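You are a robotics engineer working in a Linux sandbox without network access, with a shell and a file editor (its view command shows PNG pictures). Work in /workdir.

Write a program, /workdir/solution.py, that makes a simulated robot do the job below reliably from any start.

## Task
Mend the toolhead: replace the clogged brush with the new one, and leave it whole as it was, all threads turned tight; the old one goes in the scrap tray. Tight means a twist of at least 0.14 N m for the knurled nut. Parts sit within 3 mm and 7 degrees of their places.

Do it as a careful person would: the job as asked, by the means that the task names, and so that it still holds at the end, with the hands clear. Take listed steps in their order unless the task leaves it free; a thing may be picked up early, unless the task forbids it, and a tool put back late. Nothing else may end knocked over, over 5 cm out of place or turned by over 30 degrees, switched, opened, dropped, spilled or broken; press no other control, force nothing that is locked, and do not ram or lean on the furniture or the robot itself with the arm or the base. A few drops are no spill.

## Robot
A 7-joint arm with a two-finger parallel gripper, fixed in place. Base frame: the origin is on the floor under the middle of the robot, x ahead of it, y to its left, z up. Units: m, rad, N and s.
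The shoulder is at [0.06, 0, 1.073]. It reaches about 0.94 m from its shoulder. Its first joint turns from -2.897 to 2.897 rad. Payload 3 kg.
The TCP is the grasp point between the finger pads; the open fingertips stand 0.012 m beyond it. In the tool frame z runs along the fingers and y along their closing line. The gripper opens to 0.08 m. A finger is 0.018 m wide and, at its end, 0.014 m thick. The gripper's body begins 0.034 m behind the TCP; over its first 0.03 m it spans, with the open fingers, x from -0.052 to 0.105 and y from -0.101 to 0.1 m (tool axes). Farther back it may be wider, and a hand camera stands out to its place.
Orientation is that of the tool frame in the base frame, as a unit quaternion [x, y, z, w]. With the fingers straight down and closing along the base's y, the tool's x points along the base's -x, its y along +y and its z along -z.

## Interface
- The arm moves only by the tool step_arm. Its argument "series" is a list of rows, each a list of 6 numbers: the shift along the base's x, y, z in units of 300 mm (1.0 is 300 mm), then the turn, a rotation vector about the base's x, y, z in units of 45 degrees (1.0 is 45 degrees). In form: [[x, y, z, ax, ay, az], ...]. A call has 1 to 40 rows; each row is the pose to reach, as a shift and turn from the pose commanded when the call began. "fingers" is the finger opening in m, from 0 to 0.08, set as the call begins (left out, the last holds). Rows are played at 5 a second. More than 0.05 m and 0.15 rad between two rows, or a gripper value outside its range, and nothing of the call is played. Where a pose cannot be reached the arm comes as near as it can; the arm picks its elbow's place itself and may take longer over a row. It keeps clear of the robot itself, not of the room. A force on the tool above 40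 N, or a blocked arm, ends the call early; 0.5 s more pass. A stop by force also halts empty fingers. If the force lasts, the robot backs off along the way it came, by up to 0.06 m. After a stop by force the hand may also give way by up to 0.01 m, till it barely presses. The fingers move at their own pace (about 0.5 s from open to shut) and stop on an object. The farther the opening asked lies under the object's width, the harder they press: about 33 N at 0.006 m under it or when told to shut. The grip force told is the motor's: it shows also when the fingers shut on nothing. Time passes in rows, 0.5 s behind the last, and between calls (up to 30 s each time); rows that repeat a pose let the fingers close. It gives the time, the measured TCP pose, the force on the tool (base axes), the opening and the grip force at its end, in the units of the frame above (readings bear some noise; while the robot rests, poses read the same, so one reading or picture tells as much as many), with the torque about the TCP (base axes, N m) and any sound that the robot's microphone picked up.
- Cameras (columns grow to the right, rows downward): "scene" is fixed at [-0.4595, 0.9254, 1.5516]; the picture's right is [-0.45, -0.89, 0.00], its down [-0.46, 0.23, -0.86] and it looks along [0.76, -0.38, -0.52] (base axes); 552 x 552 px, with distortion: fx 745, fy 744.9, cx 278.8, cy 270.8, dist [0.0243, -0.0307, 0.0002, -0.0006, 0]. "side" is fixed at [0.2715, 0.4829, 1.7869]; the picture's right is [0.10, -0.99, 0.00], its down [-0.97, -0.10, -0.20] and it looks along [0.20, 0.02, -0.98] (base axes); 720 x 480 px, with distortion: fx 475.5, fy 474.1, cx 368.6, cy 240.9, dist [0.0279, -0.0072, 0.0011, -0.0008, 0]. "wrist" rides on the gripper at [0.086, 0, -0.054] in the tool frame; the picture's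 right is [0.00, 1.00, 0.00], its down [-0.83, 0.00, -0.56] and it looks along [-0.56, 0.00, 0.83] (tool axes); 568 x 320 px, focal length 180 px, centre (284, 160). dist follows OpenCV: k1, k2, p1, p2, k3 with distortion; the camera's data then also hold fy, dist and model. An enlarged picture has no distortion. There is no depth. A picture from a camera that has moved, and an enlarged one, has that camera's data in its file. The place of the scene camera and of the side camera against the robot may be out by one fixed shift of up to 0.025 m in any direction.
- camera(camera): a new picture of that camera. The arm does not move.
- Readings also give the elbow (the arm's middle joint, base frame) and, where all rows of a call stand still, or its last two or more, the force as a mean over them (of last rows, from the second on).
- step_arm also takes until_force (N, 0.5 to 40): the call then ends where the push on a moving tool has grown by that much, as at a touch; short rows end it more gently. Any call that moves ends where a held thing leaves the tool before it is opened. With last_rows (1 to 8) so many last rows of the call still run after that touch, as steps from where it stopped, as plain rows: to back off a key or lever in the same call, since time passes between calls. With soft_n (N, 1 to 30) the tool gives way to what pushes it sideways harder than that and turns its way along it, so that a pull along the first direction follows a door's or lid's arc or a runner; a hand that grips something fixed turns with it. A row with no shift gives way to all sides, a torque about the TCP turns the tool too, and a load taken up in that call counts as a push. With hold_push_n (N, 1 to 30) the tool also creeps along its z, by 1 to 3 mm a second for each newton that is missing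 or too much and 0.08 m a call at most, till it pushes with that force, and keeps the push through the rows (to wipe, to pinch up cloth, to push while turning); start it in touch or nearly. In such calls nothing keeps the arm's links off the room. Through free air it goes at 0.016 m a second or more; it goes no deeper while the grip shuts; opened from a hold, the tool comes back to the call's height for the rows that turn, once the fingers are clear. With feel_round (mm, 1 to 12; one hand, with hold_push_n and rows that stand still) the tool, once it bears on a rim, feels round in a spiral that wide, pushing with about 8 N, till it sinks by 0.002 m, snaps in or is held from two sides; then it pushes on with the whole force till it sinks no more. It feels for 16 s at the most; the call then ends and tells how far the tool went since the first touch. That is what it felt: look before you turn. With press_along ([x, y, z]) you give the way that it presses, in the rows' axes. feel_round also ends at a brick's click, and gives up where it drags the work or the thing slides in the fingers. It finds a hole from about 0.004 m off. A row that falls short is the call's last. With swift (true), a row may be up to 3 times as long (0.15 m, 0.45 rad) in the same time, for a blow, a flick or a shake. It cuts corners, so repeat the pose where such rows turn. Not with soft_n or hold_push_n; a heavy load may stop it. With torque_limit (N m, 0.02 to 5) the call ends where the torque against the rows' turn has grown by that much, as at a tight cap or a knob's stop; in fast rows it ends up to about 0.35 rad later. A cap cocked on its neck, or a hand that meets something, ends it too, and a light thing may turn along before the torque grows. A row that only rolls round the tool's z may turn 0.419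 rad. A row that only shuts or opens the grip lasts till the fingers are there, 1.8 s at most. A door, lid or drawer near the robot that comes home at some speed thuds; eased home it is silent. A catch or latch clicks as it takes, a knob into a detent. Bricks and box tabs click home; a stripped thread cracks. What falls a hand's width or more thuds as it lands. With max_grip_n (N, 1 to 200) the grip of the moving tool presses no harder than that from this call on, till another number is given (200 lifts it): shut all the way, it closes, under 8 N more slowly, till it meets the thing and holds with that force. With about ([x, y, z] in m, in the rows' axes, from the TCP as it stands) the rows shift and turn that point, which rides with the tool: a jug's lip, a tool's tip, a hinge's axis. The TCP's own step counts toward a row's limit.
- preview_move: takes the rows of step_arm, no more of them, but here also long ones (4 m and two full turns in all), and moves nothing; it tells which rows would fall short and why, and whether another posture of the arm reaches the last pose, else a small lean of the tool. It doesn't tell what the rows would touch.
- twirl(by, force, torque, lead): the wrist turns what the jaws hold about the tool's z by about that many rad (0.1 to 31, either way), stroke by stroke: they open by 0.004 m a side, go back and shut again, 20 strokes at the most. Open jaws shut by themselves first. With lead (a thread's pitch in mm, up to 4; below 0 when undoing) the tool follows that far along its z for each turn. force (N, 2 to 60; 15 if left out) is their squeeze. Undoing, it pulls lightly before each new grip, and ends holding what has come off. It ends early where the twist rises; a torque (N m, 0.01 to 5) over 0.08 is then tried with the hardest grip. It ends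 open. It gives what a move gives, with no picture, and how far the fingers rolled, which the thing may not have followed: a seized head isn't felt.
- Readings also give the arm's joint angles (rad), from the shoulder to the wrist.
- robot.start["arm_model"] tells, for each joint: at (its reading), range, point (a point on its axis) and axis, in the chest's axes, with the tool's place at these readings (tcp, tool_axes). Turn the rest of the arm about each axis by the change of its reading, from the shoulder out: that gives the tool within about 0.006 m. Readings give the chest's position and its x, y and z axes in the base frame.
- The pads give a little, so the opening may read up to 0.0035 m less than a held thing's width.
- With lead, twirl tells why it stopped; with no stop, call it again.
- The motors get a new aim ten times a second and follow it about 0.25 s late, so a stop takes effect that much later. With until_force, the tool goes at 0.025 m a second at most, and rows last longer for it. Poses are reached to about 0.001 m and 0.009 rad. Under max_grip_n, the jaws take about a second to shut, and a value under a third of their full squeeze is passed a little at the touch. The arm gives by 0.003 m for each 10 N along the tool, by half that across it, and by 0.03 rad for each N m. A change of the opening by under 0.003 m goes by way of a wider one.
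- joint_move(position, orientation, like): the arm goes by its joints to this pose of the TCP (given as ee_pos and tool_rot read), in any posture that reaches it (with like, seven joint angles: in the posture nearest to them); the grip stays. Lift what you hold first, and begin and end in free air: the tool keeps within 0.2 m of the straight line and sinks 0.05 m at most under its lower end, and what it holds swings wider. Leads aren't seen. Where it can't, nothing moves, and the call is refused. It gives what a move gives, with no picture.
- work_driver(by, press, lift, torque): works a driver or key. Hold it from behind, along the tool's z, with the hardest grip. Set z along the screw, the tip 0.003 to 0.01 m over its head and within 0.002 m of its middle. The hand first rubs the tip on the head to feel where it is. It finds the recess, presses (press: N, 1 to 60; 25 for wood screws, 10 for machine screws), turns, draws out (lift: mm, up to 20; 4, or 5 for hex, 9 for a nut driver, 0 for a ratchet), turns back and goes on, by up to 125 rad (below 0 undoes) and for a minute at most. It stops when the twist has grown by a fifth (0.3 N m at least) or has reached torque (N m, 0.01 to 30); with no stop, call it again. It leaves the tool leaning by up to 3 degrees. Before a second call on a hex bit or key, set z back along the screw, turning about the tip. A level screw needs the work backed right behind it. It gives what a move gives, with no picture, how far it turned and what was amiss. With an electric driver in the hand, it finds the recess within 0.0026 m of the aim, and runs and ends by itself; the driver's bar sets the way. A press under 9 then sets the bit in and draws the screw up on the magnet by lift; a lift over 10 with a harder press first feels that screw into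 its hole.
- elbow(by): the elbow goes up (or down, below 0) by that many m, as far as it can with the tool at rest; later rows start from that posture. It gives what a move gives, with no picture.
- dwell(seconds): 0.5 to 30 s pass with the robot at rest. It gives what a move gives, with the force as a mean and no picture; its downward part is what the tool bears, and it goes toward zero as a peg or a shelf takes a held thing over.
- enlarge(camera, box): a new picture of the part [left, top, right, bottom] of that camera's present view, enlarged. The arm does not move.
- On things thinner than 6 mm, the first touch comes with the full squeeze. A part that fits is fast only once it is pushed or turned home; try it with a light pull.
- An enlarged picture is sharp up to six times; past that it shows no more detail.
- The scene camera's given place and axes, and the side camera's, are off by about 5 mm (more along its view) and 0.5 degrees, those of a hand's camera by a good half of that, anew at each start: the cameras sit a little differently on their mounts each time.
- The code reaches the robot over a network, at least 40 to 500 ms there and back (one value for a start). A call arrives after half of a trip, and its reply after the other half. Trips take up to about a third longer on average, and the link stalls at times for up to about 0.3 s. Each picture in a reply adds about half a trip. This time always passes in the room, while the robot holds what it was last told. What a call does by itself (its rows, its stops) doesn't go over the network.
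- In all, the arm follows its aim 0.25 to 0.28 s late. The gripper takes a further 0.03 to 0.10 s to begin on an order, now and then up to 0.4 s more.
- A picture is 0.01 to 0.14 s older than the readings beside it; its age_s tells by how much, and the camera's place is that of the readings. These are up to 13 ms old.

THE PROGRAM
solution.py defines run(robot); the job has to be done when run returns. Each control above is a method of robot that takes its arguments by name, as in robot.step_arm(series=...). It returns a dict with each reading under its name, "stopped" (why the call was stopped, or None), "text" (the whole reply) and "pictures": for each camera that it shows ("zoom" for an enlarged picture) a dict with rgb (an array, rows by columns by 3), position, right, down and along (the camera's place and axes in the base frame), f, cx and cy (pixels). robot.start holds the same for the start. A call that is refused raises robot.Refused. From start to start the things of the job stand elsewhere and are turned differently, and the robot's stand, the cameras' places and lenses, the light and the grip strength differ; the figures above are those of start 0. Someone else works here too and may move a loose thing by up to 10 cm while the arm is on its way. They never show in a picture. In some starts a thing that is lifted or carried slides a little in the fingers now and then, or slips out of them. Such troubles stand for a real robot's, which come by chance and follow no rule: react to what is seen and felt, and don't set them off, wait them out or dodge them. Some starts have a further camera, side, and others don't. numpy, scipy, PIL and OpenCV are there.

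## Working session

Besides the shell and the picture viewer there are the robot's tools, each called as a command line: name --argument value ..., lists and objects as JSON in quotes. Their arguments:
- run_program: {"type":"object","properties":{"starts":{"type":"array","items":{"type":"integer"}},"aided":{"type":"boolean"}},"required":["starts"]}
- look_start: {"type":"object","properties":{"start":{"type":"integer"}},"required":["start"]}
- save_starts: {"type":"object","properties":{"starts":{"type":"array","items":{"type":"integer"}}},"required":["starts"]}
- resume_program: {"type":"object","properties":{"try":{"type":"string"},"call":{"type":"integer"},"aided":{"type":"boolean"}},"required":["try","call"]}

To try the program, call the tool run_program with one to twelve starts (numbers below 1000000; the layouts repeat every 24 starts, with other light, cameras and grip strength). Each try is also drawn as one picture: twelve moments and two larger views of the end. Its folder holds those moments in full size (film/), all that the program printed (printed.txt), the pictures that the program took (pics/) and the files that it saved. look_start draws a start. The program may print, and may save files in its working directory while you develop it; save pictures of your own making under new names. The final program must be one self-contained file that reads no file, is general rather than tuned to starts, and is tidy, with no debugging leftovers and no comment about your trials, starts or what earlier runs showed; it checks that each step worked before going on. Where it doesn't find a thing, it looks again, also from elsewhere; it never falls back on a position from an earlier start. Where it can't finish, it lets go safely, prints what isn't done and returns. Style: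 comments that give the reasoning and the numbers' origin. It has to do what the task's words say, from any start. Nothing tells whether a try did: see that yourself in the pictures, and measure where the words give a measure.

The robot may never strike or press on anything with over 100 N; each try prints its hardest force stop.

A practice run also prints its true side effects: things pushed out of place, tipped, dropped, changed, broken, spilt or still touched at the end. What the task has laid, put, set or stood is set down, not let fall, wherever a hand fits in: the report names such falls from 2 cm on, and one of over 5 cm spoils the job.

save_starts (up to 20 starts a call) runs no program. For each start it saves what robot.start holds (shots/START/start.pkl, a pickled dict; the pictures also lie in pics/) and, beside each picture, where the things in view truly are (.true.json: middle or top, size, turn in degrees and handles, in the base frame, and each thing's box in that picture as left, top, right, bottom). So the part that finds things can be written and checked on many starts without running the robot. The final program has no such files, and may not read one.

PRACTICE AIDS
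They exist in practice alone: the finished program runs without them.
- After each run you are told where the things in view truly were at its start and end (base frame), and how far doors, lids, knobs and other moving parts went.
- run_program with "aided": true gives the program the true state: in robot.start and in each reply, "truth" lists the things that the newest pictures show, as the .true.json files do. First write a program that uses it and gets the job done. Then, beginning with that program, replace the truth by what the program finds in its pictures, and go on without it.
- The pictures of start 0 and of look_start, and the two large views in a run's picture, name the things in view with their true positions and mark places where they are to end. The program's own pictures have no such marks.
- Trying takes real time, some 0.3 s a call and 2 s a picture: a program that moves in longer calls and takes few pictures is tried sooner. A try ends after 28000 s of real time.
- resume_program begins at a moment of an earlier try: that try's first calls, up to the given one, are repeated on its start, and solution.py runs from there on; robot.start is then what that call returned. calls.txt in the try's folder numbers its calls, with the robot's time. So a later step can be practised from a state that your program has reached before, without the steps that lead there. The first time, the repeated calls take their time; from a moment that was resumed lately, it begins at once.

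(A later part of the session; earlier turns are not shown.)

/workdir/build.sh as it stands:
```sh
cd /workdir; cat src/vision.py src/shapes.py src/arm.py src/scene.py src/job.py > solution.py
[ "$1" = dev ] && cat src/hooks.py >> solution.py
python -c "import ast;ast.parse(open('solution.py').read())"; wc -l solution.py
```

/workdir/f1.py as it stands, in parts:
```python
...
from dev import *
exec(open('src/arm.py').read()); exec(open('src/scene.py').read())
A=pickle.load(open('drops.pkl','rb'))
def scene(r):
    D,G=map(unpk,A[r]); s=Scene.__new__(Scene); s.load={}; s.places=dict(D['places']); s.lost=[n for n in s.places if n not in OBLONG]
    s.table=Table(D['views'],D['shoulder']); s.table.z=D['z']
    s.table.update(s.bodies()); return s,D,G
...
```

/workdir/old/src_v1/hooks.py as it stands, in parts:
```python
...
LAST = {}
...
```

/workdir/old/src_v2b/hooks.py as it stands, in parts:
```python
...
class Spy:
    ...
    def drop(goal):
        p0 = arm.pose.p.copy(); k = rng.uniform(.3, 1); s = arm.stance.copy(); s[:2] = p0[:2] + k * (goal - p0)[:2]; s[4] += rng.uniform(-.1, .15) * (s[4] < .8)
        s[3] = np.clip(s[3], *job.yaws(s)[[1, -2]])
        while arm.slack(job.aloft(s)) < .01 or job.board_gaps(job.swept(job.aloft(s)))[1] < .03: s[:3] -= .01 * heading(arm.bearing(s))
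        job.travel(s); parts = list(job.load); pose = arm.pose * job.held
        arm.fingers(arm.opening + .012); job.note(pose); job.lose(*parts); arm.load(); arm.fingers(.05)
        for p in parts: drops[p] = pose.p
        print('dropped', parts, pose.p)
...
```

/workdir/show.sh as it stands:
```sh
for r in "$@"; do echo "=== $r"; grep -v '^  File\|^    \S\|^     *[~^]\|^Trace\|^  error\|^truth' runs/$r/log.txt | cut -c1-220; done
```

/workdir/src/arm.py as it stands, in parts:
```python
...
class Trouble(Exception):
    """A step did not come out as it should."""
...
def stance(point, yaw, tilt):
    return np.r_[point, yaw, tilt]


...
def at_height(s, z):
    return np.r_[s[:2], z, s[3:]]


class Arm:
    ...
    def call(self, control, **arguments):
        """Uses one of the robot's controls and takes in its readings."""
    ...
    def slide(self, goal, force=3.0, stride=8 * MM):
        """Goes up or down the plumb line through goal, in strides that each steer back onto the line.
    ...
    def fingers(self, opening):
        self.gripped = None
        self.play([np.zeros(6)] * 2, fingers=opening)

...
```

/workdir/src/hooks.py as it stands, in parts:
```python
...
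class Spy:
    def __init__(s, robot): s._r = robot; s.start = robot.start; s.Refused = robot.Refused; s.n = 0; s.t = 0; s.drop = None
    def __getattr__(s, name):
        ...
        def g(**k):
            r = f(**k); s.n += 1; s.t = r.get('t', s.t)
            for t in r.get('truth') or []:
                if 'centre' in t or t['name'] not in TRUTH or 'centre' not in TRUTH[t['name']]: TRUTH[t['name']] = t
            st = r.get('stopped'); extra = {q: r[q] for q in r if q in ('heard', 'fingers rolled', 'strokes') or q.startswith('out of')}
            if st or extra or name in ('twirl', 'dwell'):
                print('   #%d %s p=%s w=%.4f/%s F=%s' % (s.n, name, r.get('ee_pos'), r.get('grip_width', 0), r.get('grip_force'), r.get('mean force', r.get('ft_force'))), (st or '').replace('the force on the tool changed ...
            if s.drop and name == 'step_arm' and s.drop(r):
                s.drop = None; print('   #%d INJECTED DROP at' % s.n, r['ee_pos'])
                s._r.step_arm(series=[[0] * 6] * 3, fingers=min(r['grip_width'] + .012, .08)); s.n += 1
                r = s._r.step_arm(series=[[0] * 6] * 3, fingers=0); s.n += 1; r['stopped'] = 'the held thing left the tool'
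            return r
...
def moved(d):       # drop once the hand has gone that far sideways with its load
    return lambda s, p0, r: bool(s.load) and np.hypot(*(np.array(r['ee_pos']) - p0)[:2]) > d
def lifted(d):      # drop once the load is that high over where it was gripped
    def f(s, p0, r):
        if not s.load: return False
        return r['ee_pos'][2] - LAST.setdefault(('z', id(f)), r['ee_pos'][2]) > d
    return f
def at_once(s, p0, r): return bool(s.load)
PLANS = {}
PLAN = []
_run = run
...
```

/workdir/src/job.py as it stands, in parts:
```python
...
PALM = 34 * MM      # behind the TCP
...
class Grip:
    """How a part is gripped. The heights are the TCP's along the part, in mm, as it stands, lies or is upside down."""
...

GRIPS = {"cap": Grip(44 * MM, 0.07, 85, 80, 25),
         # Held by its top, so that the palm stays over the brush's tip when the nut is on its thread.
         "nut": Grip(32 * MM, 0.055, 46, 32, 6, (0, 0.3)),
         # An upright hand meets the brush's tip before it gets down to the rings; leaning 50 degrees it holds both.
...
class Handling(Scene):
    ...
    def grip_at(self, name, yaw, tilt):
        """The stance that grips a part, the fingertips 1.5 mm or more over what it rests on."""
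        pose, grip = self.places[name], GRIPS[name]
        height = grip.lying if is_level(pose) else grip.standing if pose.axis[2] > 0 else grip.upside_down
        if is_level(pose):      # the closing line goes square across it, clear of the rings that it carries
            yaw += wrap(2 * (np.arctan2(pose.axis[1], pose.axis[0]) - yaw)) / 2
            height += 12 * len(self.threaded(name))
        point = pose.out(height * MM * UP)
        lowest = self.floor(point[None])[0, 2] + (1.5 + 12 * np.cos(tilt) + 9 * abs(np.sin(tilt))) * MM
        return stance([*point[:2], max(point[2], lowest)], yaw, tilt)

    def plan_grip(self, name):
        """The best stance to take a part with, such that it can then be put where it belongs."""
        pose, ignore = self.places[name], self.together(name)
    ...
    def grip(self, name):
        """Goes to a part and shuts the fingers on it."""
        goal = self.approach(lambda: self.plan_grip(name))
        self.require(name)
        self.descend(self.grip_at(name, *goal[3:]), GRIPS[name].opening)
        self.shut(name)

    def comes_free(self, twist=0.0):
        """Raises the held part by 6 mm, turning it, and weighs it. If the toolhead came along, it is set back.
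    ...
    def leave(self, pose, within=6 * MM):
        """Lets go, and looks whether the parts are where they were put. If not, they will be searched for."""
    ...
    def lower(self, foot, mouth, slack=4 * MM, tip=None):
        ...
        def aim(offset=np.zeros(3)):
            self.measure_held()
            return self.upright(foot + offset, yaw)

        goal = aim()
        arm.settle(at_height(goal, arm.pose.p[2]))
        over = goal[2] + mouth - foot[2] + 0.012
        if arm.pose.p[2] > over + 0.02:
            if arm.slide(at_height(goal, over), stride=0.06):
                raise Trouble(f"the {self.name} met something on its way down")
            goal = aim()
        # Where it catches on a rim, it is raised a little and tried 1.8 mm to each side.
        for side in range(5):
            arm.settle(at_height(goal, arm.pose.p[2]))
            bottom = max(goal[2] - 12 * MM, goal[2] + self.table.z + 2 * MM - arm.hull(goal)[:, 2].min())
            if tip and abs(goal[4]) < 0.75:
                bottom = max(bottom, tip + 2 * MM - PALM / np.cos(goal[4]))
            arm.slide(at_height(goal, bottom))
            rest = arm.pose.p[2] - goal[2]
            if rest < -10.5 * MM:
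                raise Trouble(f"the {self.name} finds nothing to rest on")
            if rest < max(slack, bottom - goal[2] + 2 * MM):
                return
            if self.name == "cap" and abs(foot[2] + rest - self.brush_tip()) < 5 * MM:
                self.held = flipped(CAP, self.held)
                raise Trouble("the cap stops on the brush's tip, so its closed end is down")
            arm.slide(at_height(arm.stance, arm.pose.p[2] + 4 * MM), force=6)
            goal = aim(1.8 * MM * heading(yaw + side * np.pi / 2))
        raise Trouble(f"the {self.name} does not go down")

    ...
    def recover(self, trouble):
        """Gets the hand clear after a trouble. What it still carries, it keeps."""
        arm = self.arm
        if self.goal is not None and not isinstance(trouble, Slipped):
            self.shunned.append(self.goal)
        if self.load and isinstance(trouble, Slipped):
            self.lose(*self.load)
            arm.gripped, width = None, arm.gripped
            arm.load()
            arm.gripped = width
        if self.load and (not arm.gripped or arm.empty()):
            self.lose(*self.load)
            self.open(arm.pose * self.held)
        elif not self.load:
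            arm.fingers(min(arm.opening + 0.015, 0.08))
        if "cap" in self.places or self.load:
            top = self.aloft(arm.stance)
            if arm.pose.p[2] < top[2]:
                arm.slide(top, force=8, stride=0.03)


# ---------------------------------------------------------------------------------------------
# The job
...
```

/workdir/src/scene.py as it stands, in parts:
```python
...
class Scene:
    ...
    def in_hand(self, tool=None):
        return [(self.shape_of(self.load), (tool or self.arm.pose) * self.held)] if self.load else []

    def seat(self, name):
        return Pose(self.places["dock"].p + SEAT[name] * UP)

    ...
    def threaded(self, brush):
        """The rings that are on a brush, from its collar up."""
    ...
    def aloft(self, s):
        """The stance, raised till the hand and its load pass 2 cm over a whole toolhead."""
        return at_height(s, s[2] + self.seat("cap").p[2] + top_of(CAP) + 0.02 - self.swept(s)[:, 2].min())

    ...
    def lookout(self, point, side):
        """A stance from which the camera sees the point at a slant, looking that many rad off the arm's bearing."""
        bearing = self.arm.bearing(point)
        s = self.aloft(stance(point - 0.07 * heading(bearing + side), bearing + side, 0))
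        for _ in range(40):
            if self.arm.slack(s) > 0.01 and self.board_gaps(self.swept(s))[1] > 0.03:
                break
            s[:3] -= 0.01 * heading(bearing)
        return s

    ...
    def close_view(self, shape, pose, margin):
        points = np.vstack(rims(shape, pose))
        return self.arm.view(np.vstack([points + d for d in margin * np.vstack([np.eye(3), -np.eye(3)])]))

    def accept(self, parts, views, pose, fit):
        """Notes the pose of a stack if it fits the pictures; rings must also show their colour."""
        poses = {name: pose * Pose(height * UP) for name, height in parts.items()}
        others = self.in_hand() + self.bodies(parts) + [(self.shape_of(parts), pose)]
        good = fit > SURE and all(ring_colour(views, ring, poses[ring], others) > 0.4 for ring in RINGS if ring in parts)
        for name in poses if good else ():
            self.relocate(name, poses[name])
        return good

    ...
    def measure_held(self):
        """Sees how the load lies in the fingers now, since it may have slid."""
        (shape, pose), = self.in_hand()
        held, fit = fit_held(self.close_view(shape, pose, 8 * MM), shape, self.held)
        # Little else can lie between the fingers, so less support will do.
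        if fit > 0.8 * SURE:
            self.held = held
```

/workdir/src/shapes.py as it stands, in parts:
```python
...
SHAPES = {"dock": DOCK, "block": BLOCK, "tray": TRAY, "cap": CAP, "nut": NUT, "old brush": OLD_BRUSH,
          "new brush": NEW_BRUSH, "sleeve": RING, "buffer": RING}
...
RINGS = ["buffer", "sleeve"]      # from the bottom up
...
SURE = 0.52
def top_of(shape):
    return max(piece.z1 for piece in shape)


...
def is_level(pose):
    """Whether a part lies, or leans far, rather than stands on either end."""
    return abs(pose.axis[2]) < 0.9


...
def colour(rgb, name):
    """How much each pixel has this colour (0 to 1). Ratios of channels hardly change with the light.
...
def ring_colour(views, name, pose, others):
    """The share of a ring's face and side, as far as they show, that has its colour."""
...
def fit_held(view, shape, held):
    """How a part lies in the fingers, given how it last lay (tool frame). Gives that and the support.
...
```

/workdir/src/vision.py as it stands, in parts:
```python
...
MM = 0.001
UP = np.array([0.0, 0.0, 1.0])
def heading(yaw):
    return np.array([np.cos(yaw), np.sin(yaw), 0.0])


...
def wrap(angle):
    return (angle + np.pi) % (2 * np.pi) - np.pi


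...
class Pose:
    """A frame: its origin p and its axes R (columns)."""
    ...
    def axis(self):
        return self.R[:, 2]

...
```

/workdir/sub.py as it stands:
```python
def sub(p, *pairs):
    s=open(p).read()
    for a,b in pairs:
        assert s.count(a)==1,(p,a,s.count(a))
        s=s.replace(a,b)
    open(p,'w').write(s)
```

```bash
cd /workdir && python - <<'E'
from sub import sub
sub('src/scene.py',
('''        (shape, pose), = self.in_hand()
        held, fit = fit_held(self.close_view(shape, pose, 8 * MM), shape, self.held)
        # Little else can lie between the fingers, so less support will do.
        if fit > 0.8 * SURE:
            self.held = held
''','''        (shape, pose), = self.in_hand()
        view = self.close_view(shape, pose, 8 * MM)
        fits = [fit_held(view, shape, self.held)]
        # A long part can also slide toward its foot farther than one fit looks.
        if fits[0][1] < SURE:
            fits += [fit_held(view, shape, self.held * Pose(-slide * UP)) for slide in (0.018, 0.036)]
        held, fit = max(fits, key=lambda found: found[1])
        # Little else can lie between the fingers, so less support will do.
        if fit > 0.75 * SURE:
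            self.held = held
'''),
('''        s = self.aloft(stance(point - 0.07 * heading(bearing + side), bearing + side, 0))
''','''        s = self.aloft(stance(point - 0.07 * heading(bearing + side), bearing + side, 0))
        # Nearer than 0.38 m to the shoulder the arm folds onto itself.
        s[:3] += max(0.38 - np.linalg.norm((s[:3] - self.arm.shoulder)[:2]), 0) * heading(bearing)
'''),
('''        good = fit > SURE and all(ring_colour(views, ring, poses[ring], others) > 0.4 for ring in RINGS if ring in parts)
''','''        # Brass mirrors the table, so as little as a third of it may show its own colour.
        good = fit > SURE and all(ring_colour(views, name, poses[name], others) > 0.22 for name in RINGS if name in parts)
'''))
sub('src/job.py',
('''GRIPS = {"cap": Grip(44 * MM, 0.07, 85, 80, 25),''','''GRIPS = {"cap": Grip(44 * MM, 0.07, 78, 80, 25, (0, 0.3, 0.55, 0.8)),'''),
('''46, 32, 6, (0, 0.3)),''','''46, 32, 6),'''),
('''        height = grip.lying if is_level(pose) else grip.standing if pose.axis[2] > 0 else grip.upside_down
        if is_level(pose):      # the closing line goes square across it, clear of the rings that it carries
            yaw += wrap(2 * (np.arctan2(pose.axis[1], pose.axis[0]) - yaw)) / 2
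            height += 12 * len(self.threaded(name))
''','''        if is_level(pose):          # the closing line goes square across it, clear of the rings that it carries
            yaw += wrap(2 * (np.arctan2(pose.axis[1], pose.axis[0]) - yaw)) / 2
            height = grip.lying + 12 * len(self.threaded(name))
        elif pose.axis[2] > 0:      # no deeper than leaves 3 mm between the palm and the part's top
            depth = (PALM - 3 * MM - grip.width / 2 * abs(np.sin(tilt))) / np.cos(tilt)
            height = max(grip.standing, (top_of(SHAPES[name]) - depth) / MM)
        else:
            height = grip.upside_down
'''),
('''            if arm.slide(at_height(goal, over), stride=0.06):
                raise Trouble(f"the {self.name} met something on its way down")
            goal = aim()
''','''            arm.slide(at_height(goal, over), stride=0.06)
            goal = aim()
'''),
('''            if rest < max(slack, bottom - goal[2] + 2 * MM):
                return
''','''            # No rim stops the cap 12 to 40 mm short, so then it has slid that far in the fingers.
            if rest < max(slack, bottom - goal[2] + 2 * MM) or self.name == "cap" and 0.012 < rest < 0.04:
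                return
'''),
('''        elif not self.load:
            arm.fingers(min(arm.opening + 0.015, 0.08))
''','''        elif not self.load:
            arm.fingers(min(arm.opening + 0.015, 0.08))
        elif not self.comes_free():      # it has taken hold on the toolhead after all
            self.leave(self.seat(self.name))
'''),
('''                arm.slide(top, force=8, stride=0.03)
''','''                arm.slide(top, force=8, stride=0.03)
        # The reach of each stance is reckoned with the elbow up.
        arm.call("elbow", by=0.2)
'''))
E
grep -h 'measure tray\|locate tray' runs/028_*/log.txt | awk '{print $4,$6}' | sort | uniq -c | head -30; grep -h 'measure dock' runs/028_*/log.txt | awk '{print $4,$6}' | sort | uniq -c | head -8; grep -h '\[0\.[0-9 .]*\] d=' runs/028_*/log.txt | grep -o '\(ok\|NO\) sup [0-9.]* \[[0-9. ]*\]' | sort | awk '{print}' | head -70 | tr '\n' ';'
```

```text
      1 NO 0.51
      1 ok 0.61
      1 ok 0.72
      1 ok 0.73
      1 ok 0.74
      4 ok 0.75
      1 ok 0.76
      1 ok 0.77
      2 ok 0.78
      1 ok 0.84
      2 ok 0.86
      1 ok 0.87
      1 ok 0.88
      2 ok 0.89
      1 ok 0.92
      1 NO 0.00
      1 ok 0.84
      1 ok 0.89
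      1 ok 0.92
      2 ok 0.93
      1 ok 0.94
      3 ok 0.95
      5 ok 0.97
NO sup 0.75 [0.81 0.36];NO sup 0.86 [0.76 0.39];ok sup 0.62 [0.69 0.4 ];ok sup 0.65 [0.8  0.61];ok sup 0.71 [0.83 0.83];ok sup 0.72 [0.73 0.49];ok sup 0.74 [0.78 0.8 ];ok sup 0.76 [0.83 0.94];ok sup 0.76 [0.85 0.63];ok sup 0.76 [0.86 0.74];ok sup 0.76 [0.93 0.73];ok sup 0.77 [0.78 0.72];ok sup 0.78 [0.73 0.92];ok sup 0.78 [0.78 0.71];ok sup 0.79 [0.84 0.62];ok sup 0.80 [0.77 0.58];ok sup 0.80 [0.8  0.54];ok sup 0.81 [0.91 0.85];ok sup 0.82 [0.83 0.85];ok sup 0.83 [0.84 0.72];ok sup 0.85 [0.8  0.85];ok sup 0.85 [0.89 0.87];ok sup 0.86 [0.84 0.9 ];ok sup 0.87 [0.88 0.88];ok sup 0.87 [0.89 0.84];ok sup 0.88 [0.91 0.87];ok sup 0.88 [0.92 0.88];ok sup 0.90 [0.68];ok sup 0.90 [0.82 0.92];ok sup 0.91 [0.92 0.84];ok sup 0.92 [0.72 0.48];ok sup 0.92 [0.77 0.52];ok sup 0.92 [0.8  0.51];ok sup 0.93 [0.73 0.67];ok sup 0.93 [0.74 0.55];ok sup 0.93 [0.76 0.51];ok sup 0.93 [0.79 0.54];ok sup 0.94 [0.53 0.51];ok sup 0.94 [0.81 0.8 ];ok sup 0.96 [0.77 0.51];ok sup 0.97 [0.77 0.49];ok sup 0.99 [0.87];
```

```bash
cd /workdir && python - <<'E'
from sub import sub
sub('src/scene.py',('# Brass mirrors the table, so as little as a third of it may show its own colour.','# Brass is shiny, and as little as a third of it may show its own colour.'))
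sub('src/hooks.py',
('''            r = f(**k); s.n += 1; s.t = r.get('t', s.t)
''','''            if s.drop and name == 'step_arm' and s.pos is not None:
                hit = [i for i, row in enumerate(k['series']) if s.drop({'ee_pos': s.pos + .3 * np.array(row[:3])})]
                if hit: k['series'] = k['series'][:hit[0] + 1]
            r = f(**k); s.n += 1; s.t = r.get('t', s.t); s.pos = np.array(r['ee_pos']) if 'ee_pos' in r else s.pos
            if name == 'elbow': print('   #%d elbow' % s.n, r.get('elbow'), r.get('joint angles'), r.get('stopped'))
'''),
("s.n = 0; s.t = 0; s.drop = None","s.n = 0; s.t = 0; s.drop = None; s.pos = None"),
('''    def f(s, p0, r):
        if not s.load: return False
        return r['ee_pos'][2] - LAST.setdefault(('z', id(f)), r['ee_pos'][2]) > d
''','''    def f(s, p0, r):
        if not s.load: return False
        return r['ee_pos'][2] - LAST.setdefault(('z', id(f)), s.arm.pose.p[2]) > d
'''),
('PLANS = {}\n','''PLANS = {48: [('park nut', 1, moved(.05))], 51: [('nut_on', 1, moved(.05))], 52: [('rings_on', 1, moved(.05))], 53: [('into_tray', 1, moved(.08))],
         54: [('brush_in', 1, moved(.07))], 55: [('cap_on', 1, moved(.12))], 56: [('park cap', 1, moved(.1))], 57: [('take new brush', 1, lifted(.03))],
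         58: [('nut_off', 1, lifted(.03))], 59: [('take buffer', 1, lifted(.075))], 73: [('cap_off', 1, lifted(.11))], 74: [('take old brush', 1, lifted(.075))]}
'''))
E
bash build.sh dev
```

```text
1981 solution.py
```

run_program --starts '[48,51,52,53,54,55,56,57,58,59,73,74]' --aided true

```text
start 48: the program ran to its end; ended at 470 s after 182 calls; force stops 0; side effects: pen body tipped; pen body was pushed out of place; picture: runs/029_start48/film.png
truly, at the start (base frame, m): new brush middle [0.364, 0.485, 0.806], turned -29.0 degrees; knurled nut middle [0.474, 0.474, 0.834], turned -45.0 degrees; storage cap middle [0.474, 0.474, 0.849], turned -45.0 degrees; clogged brush middle [0.474, 0.474, 0.832], turned -45.0 degrees; scrap tray top [0.754, 0.394, 0.744], turned -15.0 degrees; brush block middle [0.333, 0.502, 0.766], turned -29.0 degrees; toolhead body middle [0.474, 0.474, 0.783], turned -45.0 degrees
truly, at the end (base frame, m): new brush middle [0.364, 0.485, 0.806], turned -29.0 degrees; knurled nut middle [0.628, 0.386, 0.758], turned -126.0 degrees; storage cap middle [0.27, 0.705, 0.794], turned -30.0 degrees; clogged brush middle [0.625, 0.388, 0.757], turned -131.0 degrees; scrap tray top [0.755, 0.394, 0.744], turned -15.0 degrees; scrap tray middle [0.755, 0.394, 0.755], turned -15.0 degrees; toolhead body middle [0.586, 0.423, 0.763], turned -131.0 degrees; leaflet middle [0.563, 0.721, 0.873], turned -54.0 degrees
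END | Trouble: a part slipped from the fingers | Trouble: the buffer is not where it should be | Stopping: the sleeve is nowhere to be seen | Not done: the old brush is not in the tray; the new brush is not fitted; the buffer is not

start 51: the program ran to its end; ended at 926 s after 488 calls; force stops 0; side effects: none; picture: runs/029_start51/film.png
truly, at the start (base frame, m): new brush middle [0.47, 0.591, 0.806], turned -57.0 degrees; knurled nut middle [0.474, 0.474, 0.834], turned -45.0 degrees; storage cap middle [0.474, 0.474, 0.849], turned -45.0 degrees; clogged brush middle [0.474, 0.474, 0.832], turned -45.0 degrees; scrap tray top [0.544, 0.29, 0.744], turned -23.0 degrees
truly, at the end (base frame, m): new brush middle [0.474, 0.473, 0.832], turned -55.0 degrees; knurled nut middle [0.473, 0.474, 0.834], turned -6.0 degrees; storage cap middle [0.473, 0.474, 0.849], turned 12.0 degrees; clogged brush middle [0.542, 0.296, 0.752], turned 42.0 degrees; scrap tray top [0.545, 0.292, 0.744], turned -23.0 degrees; scrap tray middle [0.545, 0.292, 0.755], turned -23.0 degrees; toolhead body middle [0.473, 0.474, 0.783], turned -45.0 degrees; brush block middle [0.451, 0.62, 0.766], turned -57.0 degrees
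END | Trouble: a part slipped from the fingers | Trouble: a part slipped from the fingers | The toolhead is mended, and the old brush is in the tray.

start 52: the program ran to its end; ended at 1110 s after 672 calls; force stops 0; side effects: none; picture: runs/029_start52/film.png
truly, at the start (base frame, m): new brush middle [0.453, 0.61, 0.806], turned -50.0 degrees; knurled nut middle [0.58, 0.58, 0.834], turned -45.0 degrees; storage cap middle [0.58, 0.58, 0.849], turned -45.0 degrees; clogged brush middle [0.58, 0.58, 0.832], turned -45.0 degrees; scrap tray top [0.776, 0.434, 0.744], turned -17.0 degrees; toolhead body middle [0.58, 0.58, 0.783], turned -45.0 degrees
truly, at the end (base frame, m): new brush middle [0.578, 0.581, 0.832], turned 40.0 degrees; rubber buffer middle [0.588, 0.485, 0.746], turned 52.0 degrees; brass sleeve middle [0.385, 0.825, 0.751], turned -60.0 degrees; knurled nut middle [0.585, 0.438, 0.762], turned 128.0 degrees; storage cap middle [0.828, 0.258, 0.794], turned -69.0 degrees; clogged brush middle [0.77, 0.435, 0.752], turned 80.0 degrees; scrap tray top [0.776, 0.434, 0.744], turned -17.0 degrees; toolhead body middle [0.579, 0.58, 0.783], turned -45.0 degrees; brush block middle [0.426, 0.64, 0.766], turned -55.0 degrees; scrap tray middle [0.776, 0.434, 0.755], turned -17.0 degrees; leaflet middle [0.664, 0.831, 0.873], turned -45.0 degrees
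END | Trouble: a part slipped from the fingers | Trouble: a part slipped from the fingers | Trouble: the hand met something on its way down | Trouble: the hand met something on its way down | Trouble: the hand met something on its way down | Trouble: the hand met something on its way down | Trouble: the hand met something on its way down | Trouble: the hand met something on its way down | Trouble: the hand met something on its way down | Trouble: the hand met something on its way down | Trouble: the hand met something on its way down | Trouble: the hand met something on its way down | Trouble: the hand met something on its way down | Trouble: the hand met something on its way down | Trouble: the b

start 53: the program ran to its end; ended at 457 s after 257 calls; force stops 0; side effects: old brush was dropped, not set down; picture: runs/029_start53/film.png
truly, at the start (base frame, m): new brush middle [0.434, 0.784, 0.806], turned -40.0 degrees; knurled nut middle [0.509, 0.58, 0.834], turned -45.0 degrees; storage cap middle [0.509, 0.58, 0.849], turned -45.0 degrees; clogged brush middle [0.509, 0.58, 0.832], turned -45.0 degrees; scrap tray top [0.703, 0.353, 0.744], turned -22.0 degrees
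truly, at the end (base frame, m): new brush middle [0.435, 0.784, 0.806], turned -40.0 degrees; rubber buffer middle [0.435, 0.784, 0.808], turned -71.0 degrees; brass sleeve middle [0.434, 0.784, 0.82], turned -71.0 degrees; knurled nut middle [0.375, 0.655, 0.762], turned -176.0 degrees; storage cap middle [0.799, 0.189, 0.794], turned -33.0 degrees; clogged brush middle [0.675, 0.558, 0.748], turned 47.0 degrees; scrap tray top [0.703, 0.353, 0.744], turned -22.0 degrees; leaflet middle [0.726, 0.662, 0.873], turned -46.0 degrees; toolhead body middle [0.51, 0.58, 0.783], turned -45.0 degrees; scrap tray middle [0.703, 0.353, 0.755], turned -22.0 degrees; brush block middle [0.408, 0.807, 0.766], turned -40.0 degrees
END | Trouble: a part slipped from the fingers | Trouble: the place is out of reach | Trouble: the place is out of reach | Trouble: the place is out of reach | Trouble: the place is out of reach | Trouble: the place is out of reach | Trouble: the place is out of reach | Trouble: the place is out of reach | Trouble: the place is out of reach | Trouble: the place is out of reach | Trouble: the place is out of reach | Trouble: the place is out of reach | Trouble: the place is out of reach | Trouble: the place is out of reach | Trouble: the place is out of reach | Stopping: too many tries | Not done: the old brush is not in the tray; the new brush is not fitted; the buffer is not

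start 54: the program ran to its end; ended at 797 s after 330 calls; force stops 0; side effects: none; picture: runs/029_start54/film.png
truly, at the start (base frame, m): new brush middle [0.396, 0.672, 0.806], turned -34.0 degrees; knurled nut middle [0.544, 0.615, 0.834], turned -45.0 degrees; storage cap middle [0.544, 0.615, 0.849], turned -45.0 degrees; clogged brush middle [0.544, 0.615, 0.832], turned -45.0 degrees; scrap tray top [0.62, 0.39, 0.744], turned -57.0 degrees; scrap tray middle [0.62, 0.39, 0.755], turned -57.0 degrees; toolhead body middle [0.544, 0.615, 0.783], turned -45.0 degrees
truly, at the end (base frame, m): new brush middle [0.476, 0.758, 0.749], turned 24.0 degrees; rubber buffer middle [0.477, 0.761, 0.75], turned 1.0 degrees; brass sleeve middle [0.481, 0.81, 0.75], turned 2.0 degrees; knurled nut middle [0.43, 0.535, 0.762], turned 26.0 degrees; storage cap middle [0.801, 0.324, 0.794], turned -60.0 degrees; clogged brush middle [0.621, 0.394, 0.752], turned 27.0 degrees; scrap tray top [0.621, 0.389, 0.744], turned -58.0 degrees; scrap tray middle [0.621, 0.389, 0.755], turned -58.0 degrees; toolhead body middle [0.544, 0.616, 0.783], turned -45.0 degrees; leaflet middle [0.765, 0.768, 0.873], turned -61.0 degrees; brush block middle [0.367, 0.691, 0.766], turned -34.0 degrees
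END | Trouble: a part slipped from the fingers | Stopping: the sleeve is nowhere to be seen | Not done: the new brush is not fitted; the buffer is not fitted; the sleeve is not fitted;

start 55: the program ran to its end; ended at 1053 s after 456 calls; force stops 0; side effects: none; picture: runs/029_start55/film.png
truly, at the start (base frame, m): new brush middle [0.579, 0.628, 0.806], turned -23.0 degrees; knurled nut middle [0.58, 0.509, 0.834], turned -45.0 degrees; storage cap middle [0.58, 0.509, 0.849], turned -45.0 degrees; clogged brush middle [0.58, 0.509, 0.832], turned -45.0 degrees; scrap tray top [0.743, 0.33, 0.744], turned -34.0 degrees; scrap tray middle [0.743, 0.33, 0.755], turned -34.0 degrees; toolhead body middle [0.58, 0.509, 0.783], turned -45.0 degrees
truly, at the end (base frame, m): new brush middle [0.579, 0.508, 0.832], turned -24.0 degrees; knurled nut middle [0.58, 0.509, 0.834], turned 164.0 degrees; storage cap middle [0.58, 0.509, 0.849], turned -85.0 degrees; clogged brush middle [0.745, 0.336, 0.752], turned 46.0 degrees; scrap tray top [0.743, 0.332, 0.744], turned -34.0 degrees; scrap tray middle [0.743, 0.332, 0.755], turned -34.0 degrees; toolhead body middle [0.58, 0.509, 0.783], turned -44.0 degrees; brush block middle [0.547, 0.642, 0.766], turned -23.0 degrees; leaflet middle [0.757, 0.709, 0.873], turned -45.0 degrees
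END | Trouble: a part slipped from the fingers | The toolhead is mended, and the old brush is in the tray.

start 56: the program ran to its end; ended at 862 s after 463 calls; force stops 0; side effects: none; picture: runs/029_start56/film.png
truly, at the start (base frame, m): new brush middle [0.447, 0.751, 0.806], turned -40.0 degrees; knurled nut middle [0.474, 0.474, 0.834], turned -45.0 degrees; storage cap middle [0.474, 0.474, 0.849], turned -45.0 degrees; clogged brush middle [0.474, 0.474, 0.832], turned -45.0 degrees; scrap tray top [0.634, 0.336, 0.744], turned -64.0 degrees
truly, at the end (base frame, m): new brush middle [0.474, 0.473, 0.832], turned -45.0 degrees; knurled nut middle [0.473, 0.474, 0.834], turned -9.0 degrees; storage cap middle [0.473, 0.474, 0.849], turned 39.0 degrees; clogged brush middle [0.632, 0.338, 0.752], turned 27.0 degrees; scrap tray top [0.634, 0.336, 0.744], turned -64.0 degrees; scrap tray middle [0.634, 0.336, 0.755], turned -64.0 degrees; toolhead body middle [0.473, 0.474, 0.783], turned -45.0 degrees; leaflet middle [0.762, 0.624, 0.873], turned -49.0 degrees
END | Trouble: a part slipped from the fingers | The toolhead is mended, and the old brush is in the tray.

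start 57: the program ran to its end; ended at 856 s after 417 calls; force stops 0; side effects: none; picture: runs/029_start57/film.png
truly, at the start (base frame, m): new brush middle [0.365, 0.582, 0.806], turned -49.0 degrees; knurled nut middle [0.509, 0.438, 0.834], turned -45.0 degrees; storage cap middle [0.509, 0.438, 0.849], turned -45.0 degrees; clogged brush middle [0.509, 0.438, 0.832], turned -45.0 degrees; scrap tray top [0.738, 0.173, 0.744], turned -10.0 degrees; brush block middle [0.342, 0.609, 0.766], turned -49.0 degrees; toolhead body middle [0.509, 0.438, 0.783], turned -45.0 degrees
truly, at the end (base frame, m): new brush middle [0.509, 0.439, 0.832], turned -48.0 degrees; knurled nut middle [0.509, 0.438, 0.834], turned -15.0 degrees; storage cap middle [0.509, 0.438, 0.849], turned -5.0 degrees; clogged brush middle [0.737, 0.178, 0.752], turned 60.0 degrees; scrap tray top [0.741, 0.176, 0.744], turned -9.0 degrees; scrap tray middle [0.741, 0.176, 0.755], turned -9.0 degrees; toolhead body middle [0.509, 0.438, 0.783], turned -45.0 degrees; leaflet middle [0.768, 0.51, 0.873], turned -45.0 degrees
END | Trouble: a part slipped from the fingers | The toolhead is mended, and the old brush is in the tray.

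start 58: the program ran to its end; ended at 932 s after 422 calls; force stops 0; side effects: none; picture: runs/029_start58/film.png
truly, at the start (base frame, m): new brush middle [0.326, 0.521, 0.806], turned -84.0 degrees; knurled nut middle [0.438, 0.438, 0.834], turned -45.0 degrees; storage cap middle [0.438, 0.438, 0.849], turned -45.0 degrees; clogged brush middle [0.438, 0.438, 0.832], turned -45.0 degrees; scrap tray top [0.672, 0.322, 0.744], turned -70.0 degrees
truly, at the end (base frame, m): new brush middle [0.439, 0.437, 0.832], turned -84.0 degrees; knurled nut middle [0.438, 0.438, 0.834], turned 112.0 degrees; storage cap middle [0.438, 0.438, 0.849], turned -55.0 degrees; clogged brush middle [0.67, 0.326, 0.752], turned 38.0 degrees; scrap tray top [0.673, 0.322, 0.744], turned -70.0 degrees; scrap tray middle [0.673, 0.322, 0.755], turned -70.0 degrees; toolhead body middle [0.438, 0.438, 0.783], turned -44.0 degrees; brush block middle [0.322, 0.556, 0.766], turned -84.0 degrees
END | Trouble: a part slipped from the fingers | The toolhead is mended, and the old brush is in the tray.

start 59: the program ran to its end; ended at 916 s after 530 calls; force stops 0; side effects: none; picture: runs/029_start59/film.png
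truly, at the start (base frame, m): new brush middle [0.449, 0.602, 0.806], turned -64.0 degrees; knurled nut middle [0.544, 0.544, 0.834], turned -45.0 degrees; storage cap middle [0.544, 0.544, 0.849], turned -45.0 degrees; clogged brush middle [0.544, 0.544, 0.832], turned -45.0 degrees; scrap tray top [0.793, 0.338, 0.744], turned -32.0 degrees; toolhead body middle [0.544, 0.544, 0.783], turned -45.0 degrees
truly, at the end (base frame, m): new brush middle [0.544, 0.543, 0.832], turned -61.0 degrees; knurled nut middle [0.544, 0.544, 0.834], turned -42.0 degrees; storage cap middle [0.544, 0.544, 0.849], turned -93.0 degrees; clogged brush middle [0.789, 0.339, 0.752], turned 65.0 degrees; scrap tray top [0.794, 0.338, 0.744], turned -32.0 degrees; scrap tray middle [0.794, 0.338, 0.755], turned -32.0 degrees; toolhead body middle [0.544, 0.544, 0.783], turned -45.0 degrees
END | Trouble: a part slipped from the fingers | Trouble: the cap does not go down | The toolhead is mended, and the old brush is in the tray.

start 73: the program ran to its end; ended at 374 s after 241 calls; force stops 0; side effects: none; picture: runs/029_start73/film.png
truly, at the start (base frame, m): new brush middle [0.297, 0.768, 0.806], turned -56.0 degrees; knurled nut middle [0.474, 0.615, 0.834], turned -45.0 degrees; storage cap middle [0.474, 0.615, 0.849], turned -45.0 degrees; clogged brush middle [0.474, 0.615, 0.832], turned -45.0 degrees; scrap tray top [0.695, 0.425, 0.744], turned -37.0 degrees
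truly, at the end (base frame, m): new brush middle [0.297, 0.768, 0.806], turned -56.0 degrees; brass sleeve middle [0.474, 0.615, 0.846], turned -45.0 degrees; knurled nut middle [0.474, 0.615, 0.834], turned -45.0 degrees; storage cap middle [0.474, 0.615, 0.85], turned -59.0 degrees; clogged brush middle [0.474, 0.615, 0.832], turned -45.0 degrees; scrap tray top [0.695, 0.425, 0.744], turned -37.0 degrees; toolhead body middle [0.474, 0.615, 0.783], turned -45.0 degrees; brush block middle [0.278, 0.798, 0.766], turned -56.0 degrees; leaflet middle [0.61, 0.884, 0.873], turned -38.0 degrees; scrap tray middle [0.695, 0.425, 0.755], turned -37.0 degrees
END | Trouble: a part slipped from the fingers | Trouble: the hand met something on its way down | Trouble: the hand met something on its way down | Trouble: the hand met something on its way down | Trouble: the hand met something on its way down | Trouble: the hand met something on its way down | Trouble: the hand met something on its way down | Trouble: the hand met something on its way down | Trouble: the hand met something on its way down | Trouble: the hand met something on its way down | Trouble: the hand met something on its way down | Trouble: the hand met something on its way down | Trouble: the hand met something on its way down | Trouble: the hand met something on its way down | Trouble

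start 74: the program ran to its end; ended at 316 s after 170 calls; force stops 0; side effects: pen body was pushed out of place; picture: runs/029_start74/film.png
truly, at the start (base frame, m): new brush middle [0.406, 0.696, 0.806], turned -13.0 degrees; knurled nut middle [0.438, 0.509, 0.834], turned -45.0 degrees; storage cap middle [0.438, 0.509, 0.849], turned -45.0 degrees; clogged brush middle [0.438, 0.509, 0.832], turned -45.0 degrees; scrap tray top [0.559, 0.382, 0.744], turned -18.0 degrees
truly, at the end (base frame, m): new brush middle [0.406, 0.696, 0.806], turned -13.0 degrees; knurled nut middle [0.313, 0.576, 0.827], turned -134.0 degrees; storage cap middle [0.745, 0.341, 0.794], turned -62.0 degrees; clogged brush middle [0.313, 0.576, 0.824], turned -33.0 degrees; scrap tray top [0.559, 0.382, 0.744], turned -18.0 degrees; scrap tray middle [0.559, 0.382, 0.755], turned -18.0 degrees; leaflet middle [0.708, 0.722, 0.873], turned -27.0 degrees
END | Trouble: the nut does not go down | Stopping: the nut is nowhere to be seen | Not done: the old brush is not in the tray; the new brush is not fitted; the buffer is not
```

```bash
cd /workdir; bash show.sh 029_start48 | head -48; bash show.sh 029_start74 | head -60
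```

```text
=== 029_start48
key 48 [('park nut', 1)]
== look_round call 0 t 0 real 0 cpu 1 
== cap_off call 20 t 55 real 103 cpu 20 
  #24 at [0.4743 0.4735 0.872 ] yaw 54 (rel 5) tilt 0 slack 0.174
  #25 measure cap ok sup 0.83  d=[-0.5 -0.4 -0. ] err [-0.2 -0.9 -0.6] tilt 0/0
  #34 shut ['cap'] w 0.0431 [-0.0001 -0.      0.0785]
   #35 step_arm p=[0.473, 0.4721, 0.8796] w=0.0431/43.8 F=[-0.3, -0.2, 0.3]  {'heard': 'pop'}
   #36 dwell p=[0.473, 0.4721, 0.8795] w=0.0431/44.2 F=[0.04, -0.07, -0.34]  
== park cap call 42 t 99 real 148 cpu 22 
  #44 at [0.2698 0.7053 0.8185] yaw 68 (rel -5) tilt 0 slack 0.065
  #45 held cap sup 0.87 dfoot=[-0.3  0.5 -0.2] swing -0.002 side -0.005 err [ 0.3 -0.7 -1. ] tilt 1/1
  #49 held cap sup 0.73 dfoot=[-0.8 -0.1  1.2] swing 0.008 side -0.004 err [ 0.4 -0.4 -2.3] tilt 1/0
   #55 step_arm p=[0.2699, 0.7049, 0.8185] w=0.0431/43.7 F=[-0.5, -0.6, 0.7] stopped in row 1: TOUCH 
   #56 step_arm p=[0.2699, 0.7049, 0.8185] w=0.0431/43.8 F=[-0.1, -0.2, -0.7] stopped in row 1: TOUCH 
  #56 lowered cap off [-0.3  0.2 -1. ]
  #59 measure cap ok sup 0.79  d=[-0.1 -0.9 -0. ] err [-0.3 -0.6  0.4] tilt 0/0
== nut_off call 59 t 130 real 187 cpu 24 
  #62 at [0.4743 0.4735 0.863 ] yaw -36 (rel -85) tilt 0 slack 0.174
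  #63 measure nut ok sup 0.93  d=[-0.5 -0.3  0. ] err [-0.2  0.2  0. ] tilt 0/0
  #71 shut ['nut'] w 0.0312 [-0.0004 -0.      0.0511]
   #74 dwell p=[0.4723, 0.4741, 0.8693] w=0.0307/43.6 F=[0.83, -2.06, -2.47]  
   #75 step_arm p=[0.4724, 0.475, 0.8648] w=0.0307/44.4 F=[1.2, 0.4, -2.1] stopped in row 1: TOUCH 
  #83 shut ['nut'] w 0.0312 [ 0.     -0.      0.0506]
   #86 dwell p=[0.4749, 0.474, 0.8694] w=0.0312/44.0 F=[-0.65, 0.0, -2.42]  
   #87 step_arm p=[0.4751, 0.4742, 0.8654] w=0.0312/44.2 F=[-0.3, 0.1, -0.6] stopped in row 1: TOUCH 
   #88 step_arm p=[0.4746, 0.4737, 0.8653] w=0.0312/43.9 F=[-0.1, -0.5, -0.5] stopped in row 1: TOUCH 
  #92 shut ['nut'] w 0.0315 [0.0003 0.     0.0493]
   #95 dwell p=[0.474, 0.4734, 0.8696] w=0.0315/44.7 F=[-0.08, 0.13, -2.0]  
   #96 step_arm p=[0.4746, 0.4735, 0.8648] w=0.0315/43.8 F=[0.7, -0.2, -0.3] stopped in row 1: TOUCH 
  #102 shut ['nut'] w 0.0308 [-0.0002 -0.      0.0474]
   #105 dwell p=[0.4751, 0.4743, 0.8672] w=0.0308/44.1 F=[-1.44, 1.71, -1.14]  
== park nut call 110 t 278 real 464 cpu 25 
   #111 INJECTED DROP at [0.5118, 0.4255, 0.9699]
Trouble: a part slipped from the fingers
   #114 dwell p=[0.512, 0.4254, 0.9698] w=0.0001/33.9 F=[-0.08, 0.09, -0.17]  
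   #116 elbow [0.2008, 0.1077, 1.3451] [0.583, 0.326, 0.185, 1.909, -0.079, 0.909, -2.705] None
   #116 elbow p=[0.5119, 0.4254, 0.9698] w=0.0550/0.1 F=[-0.2, -0.2, -0.5]  {'out of reach, approached as far as the arm can': 'row 1'}
== find nut call 116 t 290 real 480 cpu 26 lost ['nut']
  #119 glance moved=False {'nut': 'err [-116.    39.4  186.4] tilt 0/95'}
  #121 glance moved=False {'nut': 'err [-116.    39.4  186.4] tilt 0/95'}
  #121 on_posts nut []
  #121 on_floor nut r=0.200 [([0.632, 0.385, 0.756], 'err [ 4.1 -0.6 -1.8] tilt 90/95')]
  #127 on_floor nut r=0.012 [([0.628, 0.385, 0.756], 'err [ 0.1 -0.6 -1.8] tilt 90/95')]
  #127 locate nut ok sup 0.72  d=[ 100.   -24.8 -165.3] err [ 0.3 -0.3 -1.3] tilt 91/95
== take buffer call 127 t 317 real 503 cpu 31 
  #130 at [0.4743 0.4735 0.84  ] yaw -46 (rel -95) tilt 50 slack 0.160
  #131 measure buffer NO sup 0.46  d=[-1.5 -5.3  0. ] 
=== 029_start74
key 74 [('take old brush', 1)]
== look_round call 0 t 0 real 0 cpu 0 
== cap_off call 20 t 43 real 84 cpu 19 
  #23 at [0.4389 0.5091 0.8721] yaw 228 (rel 175) tilt 0 slack 0.168
  #24 measure cap ok sup 0.67  d=[ 0.2  0.4 -0. ] err [ 1.1  0.5 -0.5] tilt 0/0
  #34 shut ['cap'] w 0.0436 [ 0.0002 -0.      0.0787]
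   #35 step_arm p=[0.4396, 0.5094, 0.8788] w=0.0436/30.3 F=[0.3, -0.1, -1.4]  {'heard': 'pop'}
   #36 dwell p=[0.4396, 0.5093, 0.8787] w=0.0436/30.2 F=[0.04, -0.09, -0.63]  
== park cap call 42 t 76 real 132 cpu 21 
  #45 at [0.745  0.3401 0.8188] yaw 211 (rel 185) tilt -0 slack 0.036
  #46 held cap sup 0.66 dfoot=[-0.6 -0.4 -0.3] swing 0.002 side 0.003 err [ 1.2  0.6 -0.5] tilt 0/0
  #50 held cap sup 0.60 dfoot=[-0.7 -0.1  1.4] swing 0.008 side 0.003 err [ 0.8  0.1 -0.9] tilt 0/1
   #53 step_arm p=[0.7451, 0.3404, 0.8187] w=0.0436/29.9 F=[-0.6, -0.1, 0.1] stopped in row 1: TOUCH 
   #54 step_arm p=[0.7452, 0.3408, 0.8187] w=0.0436/30.2 F=[-0.8, 0.1, 0.7] stopped in row 1: TOUCH 
  #54 lowered cap off [-0.6  0.5 -1.2]
  #57 measure cap ok sup 0.64  d=[ 0.1  0.5 -0. ] err [ 0.2 -0.4  0.5] tilt 0/0
== nut_off call 57 t 102 real 167 cpu 23 
  #61 at [0.4389 0.5091 0.8631] yaw -32 (rel -85) tilt 0 slack 0.168
  #62 measure nut ok sup 0.93  d=[-0.5 -0.2  0. ] err [ 0.4 -0.1  0.1] tilt 0/0
  #69 shut ['nut'] w 0.0309 [ 0.001  -0.      0.0505]
   #72 dwell p=[0.4403, 0.5103, 0.8687] w=0.0309/30.2 F=[-1.51, 1.88, -1.12]  
== park nut call 77 t 146 real 242 cpu 24 
  #79 at [0.3148 0.5745 0.7907] yaw 241 (rel 175) tilt -0 slack 0.168
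  #80 held nut sup 0.86 dfoot=[-0.5 -0.1 -0.6] swing 0.029 side -0.001 err [0.6 1.2 0.2] tilt 2/1
   #86 step_arm p=[0.3135, 0.5732, 0.8564] w=0.0309/29.8 F=[0.1, -0.8, -3.1] stopped in row 1: TOUCH 
   #87 step_arm p=[0.3135, 0.5732, 0.8563] w=0.0309/29.9 F=[0.8, -1.0, -2.3] stopped in row 1: TOUCH 
  #88 held nut sup 0.84 dfoot=[-0.2  0.  -0.2] swing 0.008 side -0.002 err [1.  0.4 1.2] tilt 1/0
   #91 step_arm p=[0.3149, 0.5736, 0.8561] w=0.0309/30.2 F=[-1.1, 0.0, -1.2] stopped in row 1: TOUCH 
   #92 step_arm p=[0.315, 0.5738, 0.8563] w=0.0309/30.3 F=[0.2, 0.6, -2.0] stopped in row 1: TOUCH 
  #94 held nut sup 0.85 dfoot=[-0.5 -0.  -0.1] swing 0.014 side -0.003 err [1.3 0.4 0.2] tilt 0/0
   #97 step_arm p=[0.3138, 0.5714, 0.8562] w=0.0309/29.6 F=[0.6, 0.2, -2.7] stopped in row 1: TOUCH 
   #98 step_arm p=[0.3137, 0.5715, 0.856] w=0.0309/29.9 F=[-1.0, -0.5, -1.9] stopped in row 1: TOUCH 
  #100 held nut sup 0.84 dfoot=[-0.3 -0.  -0. ] swing 0.009 side -0.002 err [1.1 0.4 0.8] tilt 0/0
   #104 step_arm p=[0.3165, 0.5721, 0.856] w=0.0309/29.6 F=[0.8, 0.7, -2.3] stopped in row 1: TOUCH 
   #105 step_arm p=[0.3163, 0.5721, 0.8559] w=0.0309/30.3 F=[0.4, 0.6, -1.1] stopped in row 1: TOUCH 
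  #107 held nut sup 0.83 dfoot=[-0.4  0.   0. ] swing 0.008 side -0.003 err [0.7 0.7 0.6] tilt 0/0
   #111 step_arm p=[0.3161, 0.5751, 0.8558] w=0.0309/29.8 F=[0.2, -0.5, -0.4] stopped in row 1: TOUCH 
   #112 step_arm p=[0.316, 0.5753, 0.8558] w=0.0309/30.3 F=[0.6, -0.2, -1.7] stopped in row 1: TOUCH 
  #114 held nut sup 0.84 dfoot=[-0.3  0.  -0. ] swing 0.007 side -0.003 err [0.9 0.5 0.9] tilt 0/0
   #118 step_arm p=[0.3128, 0.5743, 0.8561] w=0.0309/29.8 F=[0.4, 1.2, -1.1] stopped in row 1: TOUCH 
   #119 step_arm p=[0.3125, 0.5742, 0.8561] w=0.0309/30.2 F=[0.2, 0.2, -2.0] stopped in row 1: TOUCH 
  #121 held nut sup 0.85 dfoot=[-0.3  0.   0. ] swing 0.007 side -0.004 err [0.9 0.8 0.3] tilt 0/0
Trouble: the nut does not go down
   #123 dwell p=[0.3122, 0.574, 0.8659] w=0.0309/30.2 F=[-0.15, -0.02, -1.91]  
  #127 measure nut NO sup 0.21  d=[0.7 6.6 0. ] err [126.7 -60.3   7.1] tilt 0/0
== find nut call 129 t 203 real 382 cpu 28 lost ['nut']
  #131 glance moved=False {'nut': 'err [125.9 -66.9   7.1] tilt 0/0'}
  #134 glance moved=False {'nut': 'err [125.9 -66.9   7.1] tilt 0/0'}
  #134 on_posts nut []
  #134 on_floor nut r=0.200 []
  #137 glance moved=False {'nut': 'err [125.9 -66.9   7.1] tilt 0/0'}
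  #140 glance moved=False {'nut': 'err [125.9 -66.9   7.1] tilt 0/0'}
  #140 on_posts nut []
  #140 on_floor nut r=0.420 []
  #143 glance moved=False {'nut': 'err [125.9 -66.9   7.1] tilt 0/0'}
  #146 glance moved=False {'nut': 'err [125.9 -66.9   7.1] tilt 0/0'}
  #146 on_posts nut []
  #146 on_floor nut r=0.200 [([0.303, 0.583, 0.756], 'err [ -9.6   7.4 -70.7] tilt 90/0')]
  #150 on_floor nut r=0.012 []
```

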